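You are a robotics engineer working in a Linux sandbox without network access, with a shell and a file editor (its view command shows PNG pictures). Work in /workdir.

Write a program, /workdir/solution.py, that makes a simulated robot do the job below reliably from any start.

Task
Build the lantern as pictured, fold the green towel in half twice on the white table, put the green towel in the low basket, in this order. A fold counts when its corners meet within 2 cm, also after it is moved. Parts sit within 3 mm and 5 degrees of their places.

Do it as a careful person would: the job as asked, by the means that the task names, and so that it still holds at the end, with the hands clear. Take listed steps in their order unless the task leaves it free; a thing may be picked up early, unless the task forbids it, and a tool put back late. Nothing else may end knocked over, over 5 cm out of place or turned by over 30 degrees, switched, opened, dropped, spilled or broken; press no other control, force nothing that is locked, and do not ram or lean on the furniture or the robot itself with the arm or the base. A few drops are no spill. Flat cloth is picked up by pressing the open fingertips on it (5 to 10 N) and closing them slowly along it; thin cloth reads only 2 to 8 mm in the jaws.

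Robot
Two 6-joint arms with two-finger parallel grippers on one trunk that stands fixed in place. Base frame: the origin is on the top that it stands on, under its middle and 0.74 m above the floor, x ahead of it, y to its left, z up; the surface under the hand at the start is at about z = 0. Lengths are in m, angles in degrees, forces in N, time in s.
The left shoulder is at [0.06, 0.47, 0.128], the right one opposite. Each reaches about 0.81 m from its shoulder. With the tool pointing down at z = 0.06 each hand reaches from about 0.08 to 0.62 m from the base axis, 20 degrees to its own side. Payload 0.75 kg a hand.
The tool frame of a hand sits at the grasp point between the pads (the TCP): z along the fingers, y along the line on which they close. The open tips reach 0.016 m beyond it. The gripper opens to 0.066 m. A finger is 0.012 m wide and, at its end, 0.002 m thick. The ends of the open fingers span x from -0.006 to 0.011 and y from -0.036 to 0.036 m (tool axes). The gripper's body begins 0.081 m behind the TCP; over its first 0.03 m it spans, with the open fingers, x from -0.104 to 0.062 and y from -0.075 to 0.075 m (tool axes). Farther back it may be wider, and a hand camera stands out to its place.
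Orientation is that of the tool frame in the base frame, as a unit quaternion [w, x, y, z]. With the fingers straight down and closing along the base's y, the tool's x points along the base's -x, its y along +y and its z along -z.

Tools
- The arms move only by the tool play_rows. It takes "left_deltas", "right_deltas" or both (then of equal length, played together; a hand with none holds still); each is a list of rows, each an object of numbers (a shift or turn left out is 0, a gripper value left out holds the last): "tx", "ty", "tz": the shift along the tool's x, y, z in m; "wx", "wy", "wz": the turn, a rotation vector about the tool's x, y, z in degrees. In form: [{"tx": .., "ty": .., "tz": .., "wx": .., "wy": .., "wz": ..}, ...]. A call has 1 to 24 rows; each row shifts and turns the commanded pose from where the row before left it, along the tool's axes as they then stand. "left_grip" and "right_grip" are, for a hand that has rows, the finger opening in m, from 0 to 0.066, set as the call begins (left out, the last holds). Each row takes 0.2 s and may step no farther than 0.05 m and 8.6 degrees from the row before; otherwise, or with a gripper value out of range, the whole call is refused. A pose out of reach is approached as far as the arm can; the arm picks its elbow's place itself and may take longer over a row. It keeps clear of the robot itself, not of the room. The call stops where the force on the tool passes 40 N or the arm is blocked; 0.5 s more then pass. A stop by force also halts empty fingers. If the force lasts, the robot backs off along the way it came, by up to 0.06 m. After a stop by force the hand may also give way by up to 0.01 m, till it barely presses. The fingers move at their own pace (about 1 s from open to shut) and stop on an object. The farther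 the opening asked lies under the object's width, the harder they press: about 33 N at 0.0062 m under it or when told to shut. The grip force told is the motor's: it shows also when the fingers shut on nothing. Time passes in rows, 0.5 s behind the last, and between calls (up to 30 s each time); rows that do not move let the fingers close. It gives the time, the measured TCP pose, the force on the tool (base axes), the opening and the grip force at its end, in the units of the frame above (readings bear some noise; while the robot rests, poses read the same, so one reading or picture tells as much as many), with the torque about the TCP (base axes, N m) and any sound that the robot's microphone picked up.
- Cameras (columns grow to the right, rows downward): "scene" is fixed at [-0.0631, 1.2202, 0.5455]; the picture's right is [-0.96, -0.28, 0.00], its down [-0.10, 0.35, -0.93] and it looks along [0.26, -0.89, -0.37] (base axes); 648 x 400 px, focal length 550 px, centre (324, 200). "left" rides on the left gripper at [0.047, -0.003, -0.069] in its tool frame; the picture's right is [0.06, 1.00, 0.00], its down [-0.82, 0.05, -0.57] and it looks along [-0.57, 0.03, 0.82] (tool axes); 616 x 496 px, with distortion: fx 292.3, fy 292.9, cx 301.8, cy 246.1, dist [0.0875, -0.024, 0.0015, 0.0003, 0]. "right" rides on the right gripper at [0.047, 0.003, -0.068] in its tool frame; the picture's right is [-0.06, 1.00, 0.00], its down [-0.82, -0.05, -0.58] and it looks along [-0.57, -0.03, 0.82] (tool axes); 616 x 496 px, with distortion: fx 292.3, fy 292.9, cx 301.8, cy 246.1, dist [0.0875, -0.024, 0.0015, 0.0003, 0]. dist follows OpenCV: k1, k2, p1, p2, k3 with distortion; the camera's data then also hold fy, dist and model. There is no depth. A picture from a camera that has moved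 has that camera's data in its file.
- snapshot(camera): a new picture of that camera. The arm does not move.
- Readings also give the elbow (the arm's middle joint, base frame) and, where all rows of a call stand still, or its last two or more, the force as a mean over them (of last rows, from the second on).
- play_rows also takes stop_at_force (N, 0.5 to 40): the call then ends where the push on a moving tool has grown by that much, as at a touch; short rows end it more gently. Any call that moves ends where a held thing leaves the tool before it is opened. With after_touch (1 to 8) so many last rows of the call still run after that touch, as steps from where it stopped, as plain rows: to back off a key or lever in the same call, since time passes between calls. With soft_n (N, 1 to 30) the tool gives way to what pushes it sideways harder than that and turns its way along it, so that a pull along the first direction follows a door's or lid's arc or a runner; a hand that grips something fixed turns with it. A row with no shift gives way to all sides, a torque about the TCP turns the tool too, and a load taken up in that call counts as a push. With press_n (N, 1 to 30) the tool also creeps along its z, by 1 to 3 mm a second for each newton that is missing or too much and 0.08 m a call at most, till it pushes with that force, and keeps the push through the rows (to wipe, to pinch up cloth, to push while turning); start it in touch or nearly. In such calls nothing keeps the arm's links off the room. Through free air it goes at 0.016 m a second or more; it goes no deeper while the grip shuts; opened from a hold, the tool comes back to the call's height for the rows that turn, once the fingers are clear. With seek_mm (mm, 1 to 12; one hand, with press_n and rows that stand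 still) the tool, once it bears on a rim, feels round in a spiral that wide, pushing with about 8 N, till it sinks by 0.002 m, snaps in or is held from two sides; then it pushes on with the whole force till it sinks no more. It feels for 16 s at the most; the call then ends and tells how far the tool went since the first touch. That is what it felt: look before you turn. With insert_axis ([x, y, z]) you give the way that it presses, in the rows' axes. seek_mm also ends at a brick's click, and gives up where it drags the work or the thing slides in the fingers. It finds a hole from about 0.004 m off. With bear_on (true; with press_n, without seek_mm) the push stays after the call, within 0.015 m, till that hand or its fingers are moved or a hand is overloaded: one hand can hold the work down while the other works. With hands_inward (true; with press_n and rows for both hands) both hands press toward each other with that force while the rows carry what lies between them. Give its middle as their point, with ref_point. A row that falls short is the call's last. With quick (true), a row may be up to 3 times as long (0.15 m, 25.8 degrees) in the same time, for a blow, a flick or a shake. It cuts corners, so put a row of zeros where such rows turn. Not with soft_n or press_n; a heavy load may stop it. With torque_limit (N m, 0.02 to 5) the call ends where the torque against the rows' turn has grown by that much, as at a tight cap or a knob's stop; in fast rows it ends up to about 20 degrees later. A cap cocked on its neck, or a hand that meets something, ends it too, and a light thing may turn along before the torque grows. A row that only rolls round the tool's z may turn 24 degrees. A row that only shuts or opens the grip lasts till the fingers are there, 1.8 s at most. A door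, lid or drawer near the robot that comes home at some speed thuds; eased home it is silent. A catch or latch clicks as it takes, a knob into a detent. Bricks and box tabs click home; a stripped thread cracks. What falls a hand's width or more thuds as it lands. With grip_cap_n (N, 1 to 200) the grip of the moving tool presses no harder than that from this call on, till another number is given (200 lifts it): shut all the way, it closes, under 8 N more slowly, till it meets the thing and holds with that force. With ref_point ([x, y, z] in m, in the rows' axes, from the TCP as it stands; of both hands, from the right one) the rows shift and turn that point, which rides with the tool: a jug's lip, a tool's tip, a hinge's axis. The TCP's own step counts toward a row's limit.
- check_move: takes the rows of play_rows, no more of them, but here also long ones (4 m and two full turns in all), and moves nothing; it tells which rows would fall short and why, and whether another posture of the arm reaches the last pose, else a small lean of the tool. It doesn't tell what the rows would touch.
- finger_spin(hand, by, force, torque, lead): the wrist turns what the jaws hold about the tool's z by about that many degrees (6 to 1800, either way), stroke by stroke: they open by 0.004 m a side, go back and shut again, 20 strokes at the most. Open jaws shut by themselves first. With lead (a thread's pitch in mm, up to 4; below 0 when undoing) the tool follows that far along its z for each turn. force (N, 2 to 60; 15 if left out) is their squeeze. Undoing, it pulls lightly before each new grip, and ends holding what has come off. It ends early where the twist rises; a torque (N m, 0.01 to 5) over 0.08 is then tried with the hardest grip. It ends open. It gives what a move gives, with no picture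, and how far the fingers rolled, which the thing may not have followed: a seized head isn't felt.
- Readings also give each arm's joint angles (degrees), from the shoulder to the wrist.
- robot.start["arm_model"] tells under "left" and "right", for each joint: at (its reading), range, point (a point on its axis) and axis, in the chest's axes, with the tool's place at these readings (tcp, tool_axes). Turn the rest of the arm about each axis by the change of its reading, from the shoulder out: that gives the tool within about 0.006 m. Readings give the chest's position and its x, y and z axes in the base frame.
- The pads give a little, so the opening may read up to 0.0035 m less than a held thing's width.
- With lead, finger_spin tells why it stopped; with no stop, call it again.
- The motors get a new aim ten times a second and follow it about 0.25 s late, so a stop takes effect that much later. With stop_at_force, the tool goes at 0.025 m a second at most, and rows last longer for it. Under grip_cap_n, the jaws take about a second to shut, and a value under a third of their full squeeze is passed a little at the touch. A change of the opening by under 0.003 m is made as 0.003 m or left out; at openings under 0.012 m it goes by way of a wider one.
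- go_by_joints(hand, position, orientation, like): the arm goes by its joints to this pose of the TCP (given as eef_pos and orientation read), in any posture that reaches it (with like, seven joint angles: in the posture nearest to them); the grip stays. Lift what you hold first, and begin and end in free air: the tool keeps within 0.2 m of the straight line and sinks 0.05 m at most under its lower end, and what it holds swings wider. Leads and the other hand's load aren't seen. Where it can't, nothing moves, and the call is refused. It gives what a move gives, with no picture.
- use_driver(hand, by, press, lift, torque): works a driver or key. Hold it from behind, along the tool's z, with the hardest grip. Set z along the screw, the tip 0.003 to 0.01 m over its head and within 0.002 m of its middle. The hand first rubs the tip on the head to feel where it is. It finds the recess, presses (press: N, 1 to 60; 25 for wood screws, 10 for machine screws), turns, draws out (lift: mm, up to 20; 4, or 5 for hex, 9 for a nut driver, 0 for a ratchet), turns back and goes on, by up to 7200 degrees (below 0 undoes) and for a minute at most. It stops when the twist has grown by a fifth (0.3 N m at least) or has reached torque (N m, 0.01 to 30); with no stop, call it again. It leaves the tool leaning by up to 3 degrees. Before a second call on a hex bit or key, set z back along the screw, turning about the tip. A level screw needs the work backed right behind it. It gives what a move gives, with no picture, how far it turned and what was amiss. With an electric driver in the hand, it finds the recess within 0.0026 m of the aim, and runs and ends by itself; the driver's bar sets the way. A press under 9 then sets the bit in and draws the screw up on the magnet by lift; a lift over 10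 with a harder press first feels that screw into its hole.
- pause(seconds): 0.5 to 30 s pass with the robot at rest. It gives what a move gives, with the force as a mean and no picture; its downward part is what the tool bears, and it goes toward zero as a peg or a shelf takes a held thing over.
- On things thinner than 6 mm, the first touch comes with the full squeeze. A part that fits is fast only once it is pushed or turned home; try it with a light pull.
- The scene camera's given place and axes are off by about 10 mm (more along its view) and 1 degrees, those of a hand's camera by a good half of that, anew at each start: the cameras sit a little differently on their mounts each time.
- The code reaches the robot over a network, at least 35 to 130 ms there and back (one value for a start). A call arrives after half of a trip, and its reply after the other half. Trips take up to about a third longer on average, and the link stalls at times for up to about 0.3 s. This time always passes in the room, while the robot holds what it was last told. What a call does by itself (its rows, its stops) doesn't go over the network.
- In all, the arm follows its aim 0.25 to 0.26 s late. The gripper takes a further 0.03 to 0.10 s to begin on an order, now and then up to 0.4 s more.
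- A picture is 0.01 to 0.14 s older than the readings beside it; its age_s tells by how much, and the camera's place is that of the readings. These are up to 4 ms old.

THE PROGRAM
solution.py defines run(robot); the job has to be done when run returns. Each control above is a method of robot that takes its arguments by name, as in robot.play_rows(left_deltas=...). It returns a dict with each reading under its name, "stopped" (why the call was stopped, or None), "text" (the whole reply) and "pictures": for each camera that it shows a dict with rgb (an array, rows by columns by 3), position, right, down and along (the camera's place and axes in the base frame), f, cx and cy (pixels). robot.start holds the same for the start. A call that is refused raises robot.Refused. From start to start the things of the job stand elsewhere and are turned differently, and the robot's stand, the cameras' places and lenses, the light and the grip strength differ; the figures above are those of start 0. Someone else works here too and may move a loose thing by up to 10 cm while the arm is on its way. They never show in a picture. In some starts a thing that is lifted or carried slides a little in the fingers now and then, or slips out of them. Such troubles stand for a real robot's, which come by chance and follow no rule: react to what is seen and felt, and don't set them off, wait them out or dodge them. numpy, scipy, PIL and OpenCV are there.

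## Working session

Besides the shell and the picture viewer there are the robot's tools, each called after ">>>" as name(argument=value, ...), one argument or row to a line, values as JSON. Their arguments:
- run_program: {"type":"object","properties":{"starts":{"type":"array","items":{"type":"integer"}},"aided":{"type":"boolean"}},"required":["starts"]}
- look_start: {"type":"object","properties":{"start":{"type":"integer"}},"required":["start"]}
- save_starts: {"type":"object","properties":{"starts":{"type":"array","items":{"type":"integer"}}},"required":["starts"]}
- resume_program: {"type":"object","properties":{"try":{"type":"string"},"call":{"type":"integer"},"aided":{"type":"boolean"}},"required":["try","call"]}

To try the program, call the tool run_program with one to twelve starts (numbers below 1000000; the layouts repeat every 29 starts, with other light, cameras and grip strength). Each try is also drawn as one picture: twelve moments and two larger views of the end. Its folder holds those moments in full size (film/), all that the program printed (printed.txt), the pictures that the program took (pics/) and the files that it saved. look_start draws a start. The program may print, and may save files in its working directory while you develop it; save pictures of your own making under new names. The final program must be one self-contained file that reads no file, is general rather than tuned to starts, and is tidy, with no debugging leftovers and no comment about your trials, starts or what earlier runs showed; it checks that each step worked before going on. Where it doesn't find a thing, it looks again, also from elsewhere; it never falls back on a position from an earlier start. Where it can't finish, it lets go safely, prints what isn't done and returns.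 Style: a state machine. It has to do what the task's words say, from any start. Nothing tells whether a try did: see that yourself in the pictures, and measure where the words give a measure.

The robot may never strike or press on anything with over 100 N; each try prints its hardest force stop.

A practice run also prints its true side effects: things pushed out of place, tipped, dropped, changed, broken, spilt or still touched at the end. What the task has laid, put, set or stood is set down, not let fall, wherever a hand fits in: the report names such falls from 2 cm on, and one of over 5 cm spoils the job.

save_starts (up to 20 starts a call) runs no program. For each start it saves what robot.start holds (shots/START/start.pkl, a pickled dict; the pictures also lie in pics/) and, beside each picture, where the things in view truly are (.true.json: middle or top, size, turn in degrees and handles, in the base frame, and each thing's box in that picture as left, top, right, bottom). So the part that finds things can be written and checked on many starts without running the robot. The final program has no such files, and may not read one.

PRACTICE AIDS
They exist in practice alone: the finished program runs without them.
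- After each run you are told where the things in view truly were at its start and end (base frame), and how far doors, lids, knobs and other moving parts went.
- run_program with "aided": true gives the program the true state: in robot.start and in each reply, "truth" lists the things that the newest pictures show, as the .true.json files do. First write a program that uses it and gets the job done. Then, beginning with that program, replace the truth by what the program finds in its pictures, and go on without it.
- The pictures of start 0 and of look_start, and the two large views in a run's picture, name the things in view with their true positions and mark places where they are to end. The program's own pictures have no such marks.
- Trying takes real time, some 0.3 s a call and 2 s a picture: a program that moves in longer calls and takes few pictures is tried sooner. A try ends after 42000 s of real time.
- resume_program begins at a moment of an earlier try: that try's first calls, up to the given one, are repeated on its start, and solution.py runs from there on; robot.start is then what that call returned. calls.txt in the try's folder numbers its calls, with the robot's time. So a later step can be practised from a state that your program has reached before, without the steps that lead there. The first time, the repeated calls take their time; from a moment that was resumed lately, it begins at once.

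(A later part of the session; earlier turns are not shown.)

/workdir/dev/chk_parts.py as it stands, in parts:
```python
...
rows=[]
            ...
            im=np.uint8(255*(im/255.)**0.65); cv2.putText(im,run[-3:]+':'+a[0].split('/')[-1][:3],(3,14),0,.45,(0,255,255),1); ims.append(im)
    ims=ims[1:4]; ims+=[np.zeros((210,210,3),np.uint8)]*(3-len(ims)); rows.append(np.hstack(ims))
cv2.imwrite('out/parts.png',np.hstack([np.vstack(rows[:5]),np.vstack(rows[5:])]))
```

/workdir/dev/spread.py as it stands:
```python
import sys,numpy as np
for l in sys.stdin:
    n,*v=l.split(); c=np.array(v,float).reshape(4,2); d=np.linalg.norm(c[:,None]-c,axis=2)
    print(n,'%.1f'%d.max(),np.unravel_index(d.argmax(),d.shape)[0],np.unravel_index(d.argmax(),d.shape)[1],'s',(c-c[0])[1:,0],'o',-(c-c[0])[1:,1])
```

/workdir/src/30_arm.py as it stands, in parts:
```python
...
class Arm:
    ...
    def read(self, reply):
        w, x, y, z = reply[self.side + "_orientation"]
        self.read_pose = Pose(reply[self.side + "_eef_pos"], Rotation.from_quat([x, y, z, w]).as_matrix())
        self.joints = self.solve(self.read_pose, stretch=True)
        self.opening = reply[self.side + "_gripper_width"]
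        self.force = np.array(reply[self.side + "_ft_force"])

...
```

>>> run_program(
  starts=[472,473,474,475,476,477,478,479,480,481],
)

```text
start 472: the program ran to its end; ended at 787 s after 460 calls; force stops 0; side effects: none; picture: runs/242_start472/film.png
truly, at the start (base frame, m): lantern foot middle [0.117, 0.14, 0.015], turned 4.0 degrees; lantern cup middle [0.349, 0.216, 0.007], turned -60.0 degrees; lantern tealight middle [0.499, 0.31, 0.009], turned -14.0 degrees; lantern glass middle [0.501, 0.219, 0.035], turned 113.0 degrees; lantern band middle [0.291, 0.386, 0.008], turned 102.0 degrees; lantern crown middle [0.021, 0.237, 0.013], turned -83.0 degrees; green towel middle [0.343, -0.126, 0.004], its own corners [[0.21, -0.36, 0.003], [0.351, -0.235, 0.008], [0.461, 0.116, 0.003], [0.374, -0.067, 0.008]], 81% lying open; white table top [0.35, -0.1, 0.0], turned -90.0 degrees; low basket top [0.459, -0.453, 0.004], turned -87.0 degrees; leaflet middle [0.638, -0.085, 0.133], turned -92.0 degrees; laundry powder box middle [0.7, 0.25, 0.118], turned -90.0 degrees; low basket middle [0.459, -0.453, 0.034], turned -87.0 degrees; parts bin middle [0.65, 0.46, 0.063], turned -90.0 degrees
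truly, at the end (base frame, m): lantern foot middle [0.404, 0.434, 0.015], turned 74.0 degrees; lantern glass middle [0.405, 0.435, 0.059], turned 133.0 degrees; lantern band middle [0.404, 0.436, 0.032], turned 108.0 degrees; lantern crown middle [0.406, 0.434, 0.1], turned 16.0 degrees; green towel middle [0.473, -0.452, 0.017], its own corners [[0.358, -0.39, 0.007], [0.347, -0.401, 0.009], [0.355, -0.406, 0.02], [0.363, -0.401, 0.025]], 27% lying open; white table top [0.35, -0.1, 0.0], turned -90.0 degrees; low basket top [0.459, -0.453, 0.004], turned -87.0 degrees; low basket middle [0.459, -0.453, 0.034], turned -87.0 degrees; parts bin middle [0.395, -0.66, 0.063], turned -90.0 degrees; lid middle [0.7, -0.45, 0.249], turned -90.0 degrees; parts bin middle [0.65, 0.46, 0.063], turned -90.0 degrees; fabric softener middle [0.7, -0.45, 0.132], turned -90.0 degrees
truly, parts that move: washing machine start button slides from 0 (shut) to 2 (open) mm: -0 at the start, -0 to -0 on the way, -0 at the end
pick_part: the fingers have missed the band
Done.

start 473: the program ran to its end; ended at 942 s after 560 calls; force stops 1, the hardest at 40 N; side effects: none; picture: runs/242_start473/film.png
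truly, at the start (base frame, m): lantern foot middle [0.141, 0.184, 0.015], turned -78.0 degrees; lantern cup middle [0.386, 0.445, 0.007], turned -2.0 degrees; lantern tealight middle [0.081, 0.289, 0.009], turned 32.0 degrees; lantern glass middle [0.552, 0.216, 0.035], turned -13.0 degrees; lantern band middle [0.272, 0.33, 0.008], turned -168.0 degrees; lantern crown middle [0.343, 0.22, 0.013], turned 152.0 degrees; green towel middle [0.371, -0.112, 0.004], its own corners [[0.237, -0.346, 0.003], [0.378, -0.221, 0.008], [0.489, 0.13, 0.003], [0.402, -0.053, 0.008]], 81% lying open; white table top [0.35, -0.1, 0.0], turned -90.0 degrees; low basket top [0.389, -0.456, 0.004], turned -91.0 degrees; leaflet middle [0.656, -0.125, 0.133], turned -90.0 degrees; low basket middle [0.389, -0.456, 0.034], turned -91.0 degrees
truly, at the end (base frame, m): lantern foot middle [0.278, 0.453, 0.015], turned -8.0 degrees; lantern glass middle [0.278, 0.453, 0.059], turned 8.0 degrees; lantern band middle [0.279, 0.453, 0.032], turned -143.0 degrees; lantern crown middle [0.278, 0.453, 0.1], turned -169.0 degrees; green towel middle [0.401, -0.456, 0.016], its own corners [[0.287, -0.402, 0.007], [0.278, -0.397, 0.015], [0.281, -0.406, 0.023], [0.292, -0.401, 0.028]], 27% lying open; white table top [0.35, -0.1, 0.0], turned -90.0 degrees; low basket top [0.389, -0.456, 0.004], turned -91.0 degrees; low basket middle [0.389, -0.456, 0.034], turned -91.0 degrees; parts bin middle [0.395, -0.66, 0.063], turned -90.0 degrees; parts bin middle [0.65, 0.46, 0.063], turned -90.0 degrees; fabric softener middle [0.7, -0.45, 0.132], turned -90.0 degrees
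truly, parts that move: washing machine start button slides from 0 (shut) to 2 (open) mm: -0 at the start, -0 to -0 on the way, -0 at the end
fit_part: stopped in row 3 (left hand): the force on the tool passed its limit at 40 N (the readings are from after the stop)
check_part: the tealight does not sit in its place
pick_part: the glass has been moved
pick_part: the fingers have missed the band
pick_part: the fingers have missed the band
pick_part: the fingers have missed the band
pick_part: the fingers have missed the band
pick_part: the fingers have missed the band
Done.

start 474: the program ran to its end; ended at 798 s after 461 calls; force stops 0; side effects: none; picture: runs/242_start474/film.png
truly, at the start (base frame, m): lantern foot middle [0.25, 0.448, 0.015], turned -96.0 degrees; lantern cup middle [0.178, 0.316, 0.007], turned -46.0 degrees; lantern tealight middle [0.347, 0.594, 0.009], turned -167.0 degrees; lantern glass middle [0.366, 0.498, 0.035], turned 93.0 degrees; lantern band middle [0.582, 0.505, 0.008], turned 28.0 degrees; lantern crown middle [0.404, 0.37, 0.013], turned 5.0 degrees; green towel middle [0.371, 0.088, 0.004], its own corners [[0.237, -0.146, 0.003], [0.378, -0.021, 0.008], [0.489, 0.33, 0.003], [0.402, 0.147, 0.008]], 81% lying open; white table top [0.35, 0.1, 0.0], turned -90.0 degrees; low basket top [0.366, -0.256, 0.004], turned -89.0 degrees; low basket middle [0.366, -0.256, 0.034], turned -89.0 degrees; leaflet middle [0.631, 0.075, 0.133], turned -93.0 degrees
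truly, at the end (base frame, m): lantern foot middle [0.235, 0.633, 0.015], turned -45.0 degrees; lantern glass middle [0.236, 0.634, 0.059], turned 133.0 degrees; lantern band middle [0.236, 0.634, 0.032], turned 74.0 degrees; lantern crown middle [0.235, 0.635, 0.1], turned 64.0 degrees; green towel middle [0.378, -0.255, 0.016], its own corners [[0.259, -0.202, 0.007], [0.255, -0.201, 0.013], [0.257, -0.207, 0.02], [0.271, -0.2, 0.025]], 26% lying open; white table top [0.35, 0.1, 0.0], turned -90.0 degrees; low basket top [0.366, -0.256, 0.004], turned -89.0 degrees; parts bin middle [0.395, -0.46, 0.063], turned -90.0 degrees; low basket middle [0.366, -0.256, 0.034], turned -89.0 degrees; parts bin middle [0.65, -0.46, 0.063], turned -90.0 degrees; lid middle [0.7, -0.25, 0.249], turned -90.0 degrees; laundry powder box middle [0.7, 0.45, 0.118], turned -90.0 degrees
truly, parts that move: washing machine start button slides from 0 (shut) to 2 (open) mm: -0 at the start, -0 to -0 on the way, -0 at the end; washing machine power button slides from 0 (shut) to 2 (open) mm: -0 at the start, -0 to -0 on the way, -0 at the end
fit_part: the band meets no seat
pick_part: the band has been moved
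Done.

start 475: the program ran to its end; ended at 797 s after 496 calls; force stops 1, the hardest at 42 N; side effects: none; picture: runs/242_start475/film.png
truly, at the start (base frame, m): lantern foot middle [0.186, 0.151, 0.015], turned 120.0 degrees; lantern cup middle [0.523, 0.125, 0.007], turned -84.0 degrees; lantern tealight middle [0.304, 0.174, 0.009], turned 174.0 degrees; lantern glass middle [0.411, 0.269, 0.035], turned -107.0 degrees; lantern band middle [0.347, 0.455, 0.008], turned 5.0 degrees; lantern crown middle [0.53, 0.238, 0.013], turned -146.0 degrees; green towel middle [0.371, -0.112, 0.004], its own corners [[0.238, -0.346, 0.003], [0.378, -0.221, 0.008], [0.489, 0.13, 0.003], [0.402, -0.053, 0.008]], 81% lying open; white table top [0.35, -0.1, 0.0], turned -90.0 degrees; low basket top [0.377, -0.463, 0.004], turned -90.0 degrees; leaflet middle [0.661, -0.131, 0.133], turned -91.0 degrees; low basket middle [0.377, -0.463, 0.034], turned -90.0 degrees; laundry powder box middle [0.7, 0.25, 0.118], turned -90.0 degrees
truly, at the end (base frame, m): lantern foot middle [0.242, 0.388, 0.015], turned 155.0 degrees; lantern glass middle [0.243, 0.389, 0.059], turned -97.0 degrees; lantern band middle [0.243, 0.388, 0.032], turned -27.0 degrees; lantern crown middle [0.243, 0.39, 0.1], turned -157.0 degrees; green towel middle [0.386, -0.464, 0.017], its own corners [[0.272, -0.402, 0.007], [0.261, -0.417, 0.011], [0.271, -0.41, 0.02], [0.277, -0.409, 0.025]], 26% lying open; white table top [0.35, -0.1, 0.0], turned -90.0 degrees; low basket top [0.377, -0.463, 0.004], turned -90.0 degrees; low basket middle [0.377, -0.463, 0.034], turned -90.0 degrees; parts bin middle [0.395, -0.66, 0.063], turned -90.0 degrees; parts bin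 middle [0.65, 0.46, 0.063], turned -90.0 degrees; fabric softener middle [0.7, -0.45, 0.132], turned -90.0 degrees
truly, parts that move: washing machine start button slides from 0 (shut) to 2 (open) mm: -0 at the start, -0 to -0 on the way, -0 at the end
place_foot: stopped in row 4 (left hand): the held thing left the tool
place_foot: the foot has been moved
fit_part: stopped in row 3 (left hand): the force on the tool passed its limit at 42 N (the readings are from after the stop)
fit_part: stopped in row 14 (left hand): the held thing left the tool
even_in_basket: the fingers find nothing to rest on
Done.

start 476: the program ran to its end; ended at 868 s after 542 calls; force stops 0; side effects: none; picture: runs/242_start476/film.png
truly, at the start (base frame, m): lantern foot middle [0.16, 0.131, 0.015], turned -118.0 degrees; lantern cup middle [0.277, 0.189, 0.007], turned 27.0 degrees; lantern tealight middle [0.507, 0.171, 0.009], turned -15.0 degrees; lantern glass middle [0.342, 0.339, 0.035], turned 134.0 degrees; lantern band middle [0.543, 0.304, 0.008], turned -126.0 degrees; green towel middle [0.328, -0.108, 0.004], its own corners [[0.206, -0.348, 0.003], [0.341, -0.216, 0.008], [0.435, 0.139, 0.003], [0.357, -0.047, 0.008]], 81% lying open; white table top [0.35, -0.1, 0.0], turned -90.0 degrees; low basket top [0.364, -0.454, 0.004], turned -88.0 degrees; low basket middle [0.364, -0.454, 0.034], turned -88.0 degrees; leaflet middle [0.644, -0.091, 0.133], turned -88.0 degrees; laundry powder box middle [0.7, 0.25, 0.118], turned -90.0 degrees; fabric softener middle [0.7, -0.45, 0.132], turned -90.0 degrees
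truly, at the end (base frame, m): lantern foot middle [0.414, 0.437, 0.015], turned -47.0 degrees; lantern glass middle [0.415, 0.438, 0.059], turned 154.0 degrees; lantern band middle [0.416, 0.438, 0.032], turned -37.0 degrees; lantern crown middle [0.416, 0.439, 0.1], turned 66.0 degrees; green towel middle [0.362, -0.452, 0.017], its own corners [[0.24, -0.4, 0.007], [0.228, -0.42, 0.009], [0.244, -0.413, 0.019], [0.246, -0.412, 0.027]], 27% lying open; white table top [0.35, -0.1, 0.0], turned -90.0 degrees; low basket top [0.364, -0.454, 0.004], turned -88.0 degrees; low basket middle [0.364, -0.454, 0.034], turned -88.0 degrees; parts bin middle [0.395, -0.66, 0.063], turned -90.0 degrees; lid middle [0.7, -0.45, 0.249], turned -90.0 degrees; parts bin middle [0.65, 0.46, 0.063], turned -90.0 degrees; fabric softener middle [0.7, -0.45, 0.132], turned -90.0 degrees
truly, parts that move: washing machine start button slides from 0 (shut) to 2 (open) mm: -0 at the start, -0 to -0 on the way, -0 at the end
fold_twice: the fingers have missed the towel
even_in_basket: the basket is in the hand's way
Done.

start 477: the program ran to its end; ended at 776 s after 461 calls; force stops 0; side effects: none; picture: runs/242_start477/film.png
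truly, at the start (base frame, m): lantern foot middle [0.315, 0.181, 0.015], turned -98.0 degrees; lantern cup middle [0.3, 0.396, 0.007], turned 127.0 degrees; lantern tealight middle [0.38, 0.299, 0.009], turned 3.0 degrees; lantern glass middle [0.47, 0.228, 0.035], turned -88.0 degrees; lantern band middle [0.474, 0.323, 0.008], turned -30.0 degrees; lantern crown middle [0.202, 0.253, 0.013], turned -41.0 degrees; green towel middle [0.387, -0.113, 0.004], its own corners [[0.253, -0.347, 0.003], [0.394, -0.222, 0.008], [0.505, 0.129, 0.003], [0.418, -0.054, 0.008]], 81% lying open; white table top [0.35, -0.1, 0.0], turned -90.0 degrees; low basket top [0.399, -0.453, 0.004], turned -90.0 degrees; leaflet middle [0.648, -0.105, 0.133], turned -93.0 degrees; laundry powder box middle [0.7, 0.25, 0.118], turned -90.0 degrees; low basket middle [0.399, -0.453, 0.034], turned -90.0 degrees; parts bin middle [0.65, 0.46, 0.063], turned -90.0 degrees
truly, at the end (base frame, m): lantern foot middle [0.41, 0.431, 0.015], turned -58.0 degrees; lantern glass middle [0.41, 0.431, 0.059], turned -67.0 degrees; lantern band middle [0.41, 0.43, 0.032], turned -3.0 degrees; lantern crown middle [0.41, 0.431, 0.1], turned 8.0 degrees; green towel middle [0.41, -0.457, 0.019], its own corners [[0.298, -0.408, 0.007], [0.291, -0.403, 0.013], [0.296, -0.394, 0.021], [0.305, -0.391, 0.027]], 26% lying open; white table top [0.35, -0.1, 0.0], turned -90.0 degrees; low basket top [0.399, -0.453, 0.004], turned -90.0 degrees; low basket middle [0.399, -0.453, 0.034], turned -90.0 degrees; parts bin middle [0.395, -0.66, 0.063], turned -90.0 degrees; parts bin middle [0.65, 0.46, 0.063], turned -90.0 degrees; fabric softener middle [0.7, -0.45, 0.132], turned -90.0 degrees
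truly, parts that move: washing machine start button slides from 0 (shut) to 2 (open) mm: -0 at the start, -0 to -0 on the way, -0 at the end
fit_part: the tealight does not go in
pick_part: the band has been moved
Done.

start 478: the program ran to its end; ended at 749 s after 472 calls; force stops 0; side effects: none; picture: runs/242_start478/film.png
truly, at the start (base frame, m): lantern foot middle [0.416, 0.208, 0.015], turned -89.0 degrees; lantern cup middle [0.208, 0.188, 0.007], turned -88.0 degrees; lantern tealight middle [0.214, 0.04, 0.009], turned 145.0 degrees; lantern glass middle [0.154, 0.304, 0.035], turned 5.0 degrees; lantern band middle [0.316, 0.342, 0.008], turned 150.0 degrees; lantern crown middle [0.524, 0.315, 0.013], turned 101.0 degrees; green towel middle [0.388, -0.112, 0.004], its own corners [[0.251, -0.344, 0.003], [0.394, -0.221, 0.008], [0.51, 0.128, 0.003], [0.42, -0.054, 0.008]], 81% lying open; white table top [0.35, -0.1, 0.0], turned -90.0 degrees; low basket top [0.405, -0.469, 0.004], turned -91.0 degrees; leaflet middle [0.654, -0.117, 0.133], turned -86.0 degrees; low basket middle [0.405, -0.469, 0.034], turned -91.0 degrees; laundry powder box middle [0.7, 0.25, 0.118], turned -90.0 degrees; lid middle [0.7, -0.45, 0.249], turned -90.0 degrees; fabric softener middle [0.7, -0.45, 0.132], turned -90.0 degrees
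truly, at the end (base frame, m): lantern foot middle [0.399, 0.437, 0.015], turned -59.0 degrees; lantern glass middle [0.4, 0.437, 0.059], turned 54.0 degrees; lantern band middle [0.4, 0.437, 0.032], turned 132.0 degrees; lantern crown middle [0.399, 0.438, 0.1], turned -155.0 degrees; green towel middle [0.418, -0.467, 0.016], its own corners [[0.307, -0.408, 0.007], [0.297, -0.408, 0.014], [0.304, -0.41, 0.023], [0.307, -0.412, 0.028]], 26% lying open; white table top [0.35, -0.1, 0.0], turned -90.0 degrees; low basket top [0.405, -0.469, 0.004], turned -91.0 degrees; low basket middle [0.405, -0.469, 0.034], turned -91.0 degrees; parts bin middle [0.395, -0.66, 0.063], turned -90.0 degrees; lid middle [0.7, -0.45, 0.249], turned -90.0 degrees; parts bin middle [0.65, 0.46, 0.063], turned -90.0 degrees; fabric softener middle [0.7, -0.45, 0.132], turned -90.0 degrees
truly, parts that move: washing machine start button slides from 0 (shut) to 2 (open) mm: -0 at the start, -0 to -0 on the way, -0 at the end
fit_part: stopped in row 8 (left hand): the held thing left the tool
check_part: the cup does not sit in its place
pick_part: the cup has been moved
check_part: the tealight does not sit in its place
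pick_part: the fingers have missed the band
Done.

start 479: the program ran to its end; ended at 766 s after 437 calls; force stops 0; side effects: none; picture: runs/242_start479/film.png
truly, at the start (base frame, m): lantern foot middle [0.107, 0.12, 0.015], turned 91.0 degrees; lantern cup middle [0.212, 0.229, 0.007], turned 178.0 degrees; lantern tealight middle [0.297, 0.203, 0.009], turned 147.0 degrees; lantern glass middle [0.401, 0.209, 0.035], turned 47.0 degrees; lantern band middle [0.451, 0.375, 0.008], turned 132.0 degrees; lantern crown middle [0.33, 0.401, 0.013], turned 67.0 degrees; green towel middle [0.371, -0.112, 0.004], its own corners [[0.237, -0.346, 0.003], [0.378, -0.221, 0.008], [0.489, 0.13, 0.003], [0.402, -0.053, 0.008]], 81% lying open; white table top [0.35, -0.1, 0.0], turned -90.0 degrees; low basket top [0.41, -0.461, 0.004], turned -89.0 degrees; leaflet middle [0.629, -0.094, 0.133], turned -90.0 degrees; low basket middle [0.41, -0.461, 0.034], turned -89.0 degrees; laundry powder box middle [0.7, 0.25, 0.118], turned -90.0 degrees
truly, at the end (base frame, m): lantern foot middle [0.413, 0.48, 0.015], turned 87.0 degrees; lantern glass middle [0.413, 0.481, 0.059], turned 26.0 degrees; lantern band middle [0.413, 0.48, 0.032], turned 67.0 degrees; lantern crown middle [0.413, 0.48, 0.1], turned -23.0 degrees; green towel middle [0.425, -0.463, 0.017], its own corners [[0.314, -0.394, 0.007], [0.303, -0.403, 0.01], [0.314, -0.402, 0.02], [0.317, -0.401, 0.026]], 26% lying open; white table top [0.35, -0.1, 0.0], turned -90.0 degrees; low basket top [0.41, -0.461, 0.004], turned -89.0 degrees; low basket middle [0.41, -0.461, 0.034], turned -89.0 degrees; parts bin middle [0.395, -0.66, 0.063], turned -90.0 degrees;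 lid middle [0.7, -0.45, 0.249], turned -90.0 degrees; washing machine start button middle [0.214, 0.745, 0.021], slid to -0.0 (shut 0.0, open 0.002); parts bin middle [0.65, 0.46, 0.063], turned -90.0 degrees; fabric softener middle [0.7, -0.45, 0.132], turned -90.0 degrees
truly, parts that move: washing machine start button slides from 0 (shut) to 2 (open) mm: -0 at the start, -0 to -0 on the way, -0 at the end; washing machine power button slides from 0 (shut) to 2 (open) mm: -0 at the start, -0 to -0 on the way, -0 at the end
pick_part: stopped in row 5 (left hand): the held thing left the tool
pick_part: the fingers have missed the band
Done.

start 480: the program ran to its end; ended at 805 s after 480 calls; force stops 0; side effects: none; picture: runs/242_start480/film.png
truly, at the start (base frame, m): lantern foot middle [0.123, 0.089, 0.015], turned 93.0 degrees; lantern cup middle [0.277, 0.417, 0.007], turned -162.0 degrees; lantern tealight middle [0.242, 0.203, 0.009], turned -162.0 degrees; lantern glass middle [0.499, 0.201, 0.035], turned -82.0 degrees; lantern band middle [0.317, 0.298, 0.008], turned 112.0 degrees; lantern crown middle [0.159, 0.291, 0.013], turned -77.0 degrees; green towel middle [0.371, -0.112, 0.004], its own corners [[0.238, -0.346, 0.003], [0.378, -0.221, 0.008], [0.489, 0.13, 0.003], [0.402, -0.053, 0.008]], 81% lying open; white table top [0.35, -0.1, 0.0], turned -90.0 degrees; low basket top [0.363, -0.461, 0.004], turned -87.0 degrees; leaflet middle [0.627, -0.117, 0.133], turned -91.0 degrees; low basket middle [0.363, -0.461, 0.034], turned -87.0 degrees; laundry powder box middle [0.7, 0.25, 0.118], turned -90.0 degrees; fabric softener middle [0.7, -0.45, 0.132], turned -90.0 degrees
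truly, at the end (base frame, m): lantern foot middle [0.391, 0.419, 0.015], turned 163.0 degrees; lantern glass middle [0.391, 0.419, 0.059], turned -53.0 degrees; lantern band middle [0.391, 0.418, 0.032], turned 149.0 degrees; lantern crown middle [0.392, 0.42, 0.1], turned -19.0 degrees; green towel middle [0.373, -0.463, 0.016], its own corners [[0.252, -0.422, 0.007], [0.248, -0.42, 0.013], [0.245, -0.425, 0.018], [0.256, -0.411, 0.024]], 27% lying open; white table top [0.35, -0.1, 0.0], turned -90.0 degrees; low basket top [0.363, -0.461, 0.004], turned -87.0 degrees; low basket middle [0.363, -0.461, 0.034], turned -87.0 degrees; parts bin middle [0.395, -0.66, 0.063], turned -90.0 degrees; parts bin middle [0.65, 0.46, 0.063], turned -90.0 degrees; fabric softener middle [0.7, -0.45, 0.132], turned -90.0 degrees
truly, parts that move: washing machine start button slides from 0 (shut) to 2 (open) mm: -0 at the start, -0 to -0 on the way, -0 at the end
Done.

start 481: the program ran to its end; ended at 711 s after 425 calls; force stops 0; side effects: none; picture: runs/242_start481/film.png
truly, at the start (base frame, m): lantern foot middle [0.128, 0.131, 0.015], turned -65.0 degrees; lantern cup middle [0.387, 0.301, 0.007], turned -59.0 degrees; lantern tealight middle [0.173, 0.39, 0.009], turned 112.0 degrees; lantern glass middle [0.501, 0.311, 0.035], turned -112.0 degrees; lantern band middle [0.266, 0.301, 0.008], turned 157.0 degrees; lantern crown middle [0.335, 0.166, 0.013], turned 155.0 degrees; green towel middle [0.381, -0.114, 0.004], its own corners [[0.228, -0.336, 0.003], [0.38, -0.224, 0.008], [0.519, 0.116, 0.003], [0.418, -0.058, 0.008]], 81% lying open; white table top [0.35, -0.1, 0.0], turned -90.0 degrees; low basket top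 [0.369, -0.461, 0.004], turned -90.0 degrees; leaflet middle [0.643, -0.122, 0.133], turned -83.0 degrees; low basket middle [0.369, -0.461, 0.034], turned -90.0 degrees; laundry powder box middle [0.7, 0.25, 0.118], turned -90.0 degrees
truly, at the end (base frame, m): lantern foot middle [0.325, 0.411, 0.015], turned -4.0 degrees; lantern glass middle [0.326, 0.412, 0.059], turned -97.0 degrees; lantern band middle [0.325, 0.412, 0.032], turned 170.0 degrees; lantern crown middle [0.326, 0.412, 0.1], turned -175.0 degrees; green towel middle [0.362, -0.461, 0.017], its own corners [[0.243, -0.402, 0.007], [0.233, -0.414, 0.01], [0.248, -0.408, 0.019], [0.251, -0.406, 0.025]], 27% lying open; white table top [0.35, -0.1, 0.0], turned -90.0 degrees; low basket top [0.369, -0.461, 0.004], turned -90.0 degrees; low basket middle [0.369, -0.461, 0.034], turned -90.0 degrees; parts bin middle [0.395, -0.66, 0.063], turned -90.0 degrees; lid middle [0.7, -0.45, 0.249], turned -90.0 degrees; parts bin middle [0.65, 0.46, 0.063], turned -90.0 degrees; fabric softener middle [0.7, -0.45, 0.132], turned -90.0 degrees
truly, parts that move: washing machine start button slides from 0 (shut) to 2 (open) mm: -0 at the start, -0 to -0 on the way, -0 at the end
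even_in_basket: the basket is in the hand's way
Done.
```

```bash
cd /workdir && python3 dev/spread.py <<E
472 358 390 347 401 355 406 363 401
473 287 402 278 397 281 406 292 401
474 259 202 255 201 257 207 271 200
475 272 402 261 417 271 410 277 409
476 240 400 228 420 244 413 246 412
477 298 408 291 403 296 394 305 391
478 307 408 297 408 304 410 307 412
479 314 394 303 403 314 402 317 401
480 252 422 248 420 245 425 256 411
481 243 402 233 414 248 408 251 406
E
for s in 475 476 481; do ls runs/242_start$s/pics | grep png | tail -32 | tr '\n' ' '; echo; done
python3 - <<'E'
s=open('dev/chk_parts.py').read()
i=s.index('feet=');j=s.index('rows=[]')
s=s[:i]+"feet={'242_start%d'%(472+k):v for k,v in enumerate([(.404,.434),(.278,.453),(.235,.633),(.242,.388),(.414,.437),(.41,.431),(.399,.437),(.413,.48),(.391,.419),(.325,.411)])}\n"+s[j:]
s=s.replace('ims=ims[1:4]','ims=ims[1:9]').replace('(3-len(ims))','(8-len(ims))').replace('210','150').replace("np.hstack([np.vstack(rows[:5]),np.vstack(rows[5:])])","np.vstack(rows)")
exec(s)
E
```

```text
472 16.3 0 2 s [-11.  -3.   5.] o [-11. -16. -11.]
473 14.6 1 3 s [-9. -6.  5.] o [ 5. -4.  1.]
474 16.0 1 3 s [-4. -2. 12.] o [ 1. -5.  2.]
475 18.6 0 1 s [-11.  -1.   5.] o [-15.  -8.  -7.]
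476 23.3 0 1 s [-12.   4.   6.] o [-20. -13. -12.]
477 18.4 1 3 s [-7. -2.  7.] o [ 5. 14. 17.]
478 10.8 1 3 s [-10.  -3.   0.] o [-0. -2. -4.]
479 14.2 0 1 s [-11.   0.   3.] o [-9. -8. -7.]
480 17.8 2 3 s [-4. -7.  4.] o [ 2. -3. 11.]
481 19.7 1 3 s [-10.   5.   8.] o [-12.  -6.  -4.]
375_left.png 383_left.png 386_right.png 389_left.png 391_left.png 395_right.png 398_right.png 400_left.png 403_right.png 404_right.png 407_left.png 421_left.png 427_left.png 429_left.png 431_left.png 435_right.png 436_right.png 450_right.png 451_right.png 469_right.png 470_right.png 472_right.png 473_right.png 476_left.png 478_left.png 480_right.png 512_right.png 516_right.png 522_right.png 524_right.png 526_right.png 527_right.png 
402_right.png 404_right.png 405_right.png 408_left.png 425_left.png 431_left.png 433_left.png 436_left.png 440_right.png 441_right.png 456_right.png 457_right.png 476_right.png 477_right.png 496_right.png 497_right.png 499_right.png 500_right.png 503_left.png 505_left.png 508_right.png 510_right.png 542_right.png 546_right.png 552_right.png 554_right.png 556_right.png 557_right.png 574_right.png 575_right.png 589_right.png 590_right.png 
318_left.png 327_left.png 330_right.png 333_left.png 336_right.png 339_right.png 342_left.png 345_right.png 346_right.png 349_left.png 364_left.png 370_left.png 372_left.png 374_left.png 378_right.png 379_right.png 381_right.png 382_right.png 385_left.png 387_left.png 390_right.png 392_right.png 423_right.png 426_right.png 433_right.png 435_right.png 437_right.png 438_right.png 454_right.png 455_right.png 469_right.png 470_right.png 
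```

View /workdir/out/parts.png

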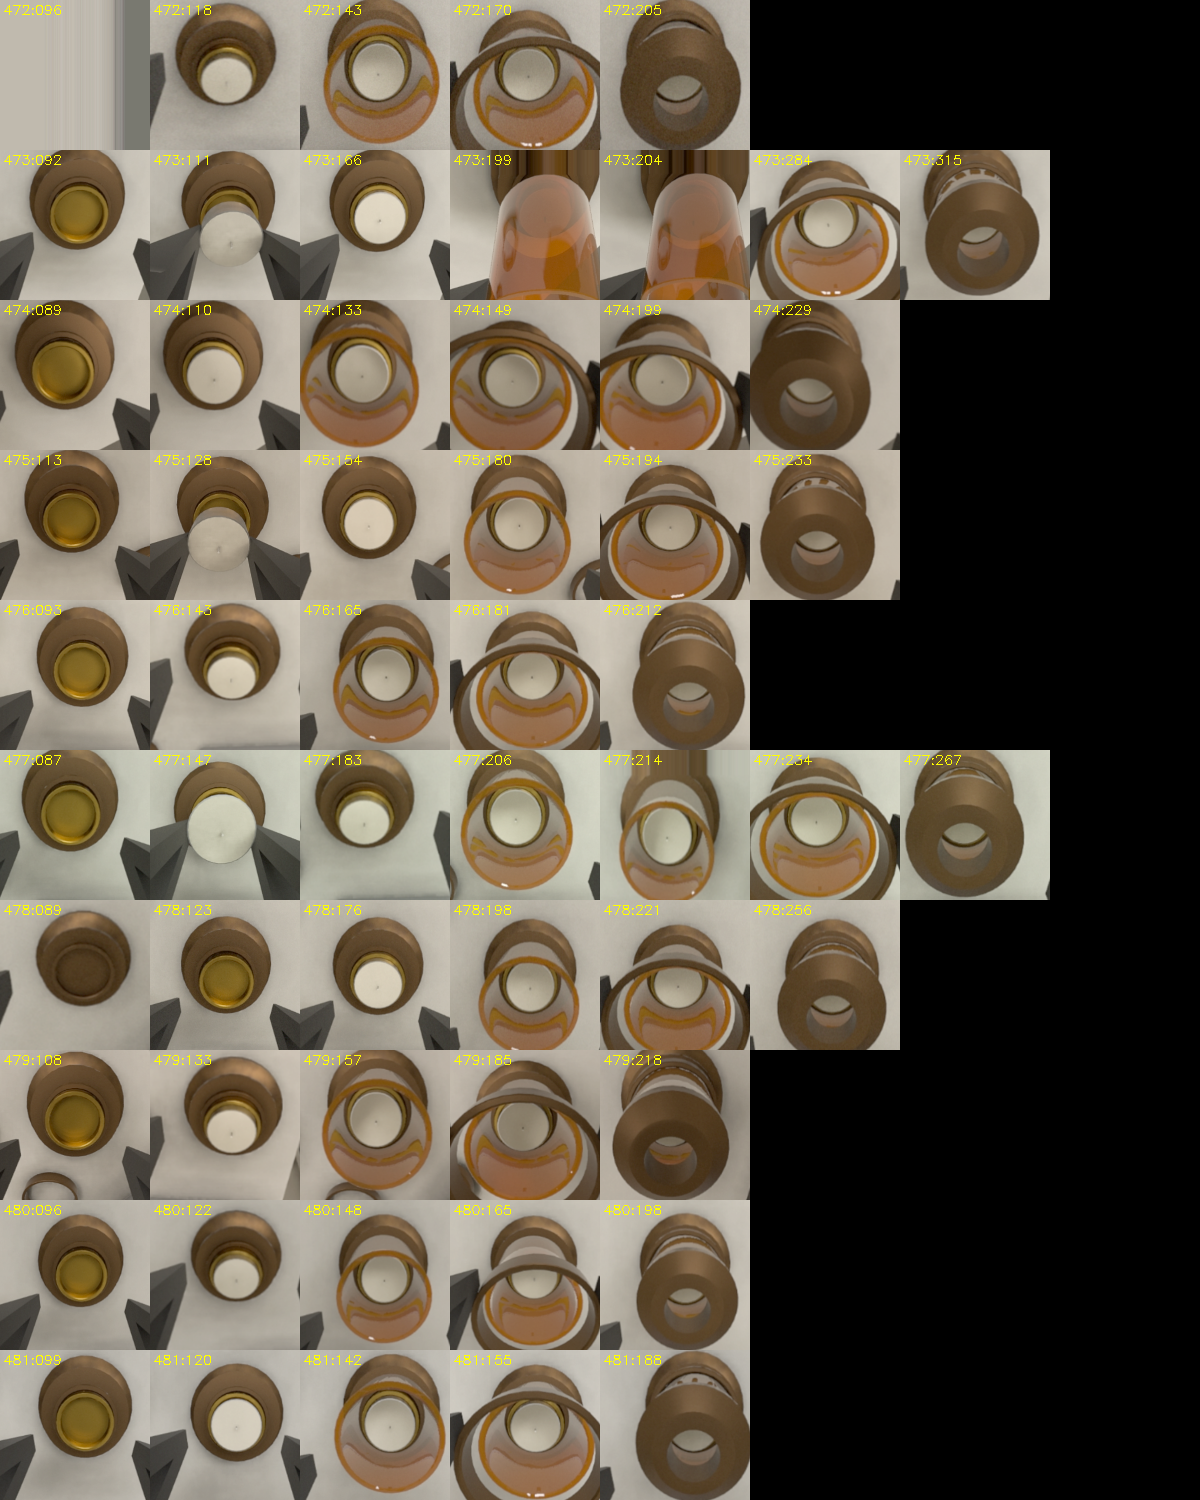

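```bash
cd /workdir && python3 - <<'E'
import glob,cv2,numpy as np
ims=[]
for a in "476:500 476:557 476:575 476:590 481:382 481:438 481:455 481:470".split():
    s,n=a.split(':'); im=cv2.rotate(cv2.imread(glob.glob('runs/242_start%s/pics/%s_*.png'%(s,n))[0]),cv2.ROTATE_180)
    im=np.uint8(np.clip(im*(235/np.percentile(im,95)),0,255))[150:496,140:486]; cv2.putText(im,a,(4,16),0,0.55,(0,255,255),1); ims.append(im)
cv2.imwrite('out/m.png',np.vstack([np.hstack(ims[:4]),np.hstack(ims[4:])]))
E
for r in runs/23[789]_* runs/242_*; do echo -n "$r "; ls $r/pics | grep png | tail -8 | cut -c1-3 | tr '\n' ' '; grep -c even_in_basket $r/printed.txt; done
```

```text
runs/237_start452 535 537 539 541 543 545 547 549 0
runs/237_start453 464 466 468 469 485 486 503 504 0
runs/237_start454 717 720 722 724 732 734 737 738 0
runs/237_start455 406 408 436 440 446 448 450 451 0
runs/237_start456 417 419 449 452 459 461 463 464 0
runs/237_start457 504 506 508 509 526 527 544 545 0
runs/237_start458 465 468 471 473 479 481 483 484 0
runs/237_start459 473 475 504 507 514 516 518 519 0
runs/237_start460 391 393 421 424 431 433 435 436 0
runs/237_start461 531 533 537 538 551 552 565 566 0
runs/238_start462 478 481 487 489 491 492 508 509 0
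runs/238_start463 426 428 464 467 473 475 478 479 0
runs/238_start464 425 427 456 460 466 468 470 471 0
runs/238_start465 440 442 474 477 483 485 487 488 0
runs/238_start466 459 461 495 498 504 506 508 509 0
runs/238_start467 512 515 521 523 526 527 543 544 0
runs/239_start468 402 404 433 436 442 445 447 448 0
runs/239_start469 420 422 453 456 464 466 468 469 0
runs/239_start470 600 603 611 613 615 616 629 630 0
runs/239_start471 446 448 477 481 487 489 491 492 0
runs/242_start472 460 462 493 496 503 505 507 508 0
runs/242_start473 584 587 593 595 597 598 611 612 0
runs/242_start474 465 467 493 496 504 506 509 510 0
runs/242_start475 478 480 512 516 522 524 526 527 1
runs/242_start476 552 554 556 557 574 575 589 590 1
runs/242_start477 462 464 492 495 502 504 506 507 0
runs/242_start478 475 477 504 507 513 515 518 519 0
runs/242_start479 434 436 469 472 478 480 483 484 0
runs/242_start480 500 503 509 511 513 514 528 529 0
runs/242_start481 433 435 437 438 454 455 469 470 1
```

View /workdir/out/m.png

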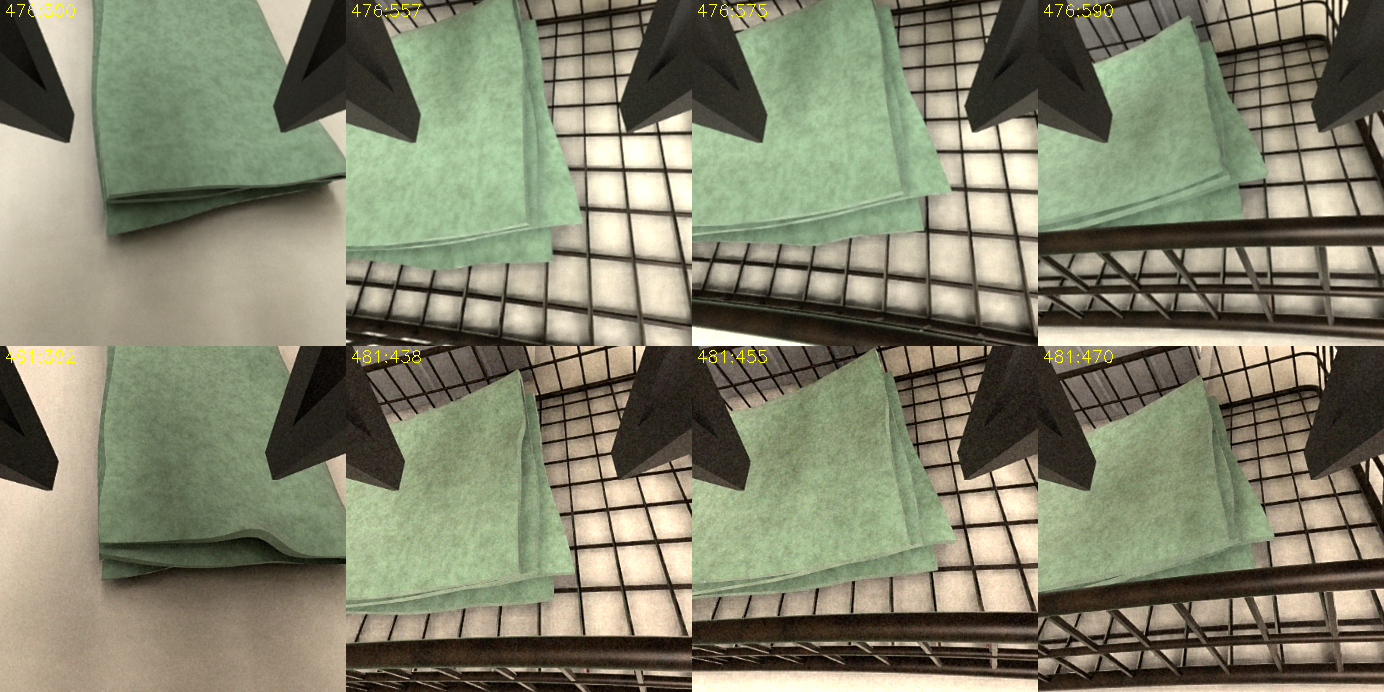

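```bash
cd /workdir && cmp solution.py runs/242_start481/solution.py && echo "solution.py is the file of the last ten tries"; grep -c -E "note\(|truth|open\(|pickle" solution.py; grep -E "left the tool|force on the tool" runs/242_start*/printed.txt | cut -c1-130
```

```text
solution.py is the file of the last ten tries
0
runs/242_start473/printed.txt:fit_part: stopped in row 3 (left hand): the force on the tool passed its limit at 40 N (the readings
runs/242_start475/printed.txt:place_foot: stopped in row 4 (left hand): the held thing left the tool
runs/242_start475/printed.txt:fit_part: stopped in row 3 (left hand): the force on the tool passed its limit at 42 N (the readings
runs/242_start475/printed.txt:fit_part: stopped in row 14 (left hand): the held thing left the tool
runs/242_start478/printed.txt:fit_part: stopped in row 8 (left hand): the held thing left the tool
runs/242_start479/printed.txt:pick_part: stopped in row 5 (left hand): the held thing left the tool
```

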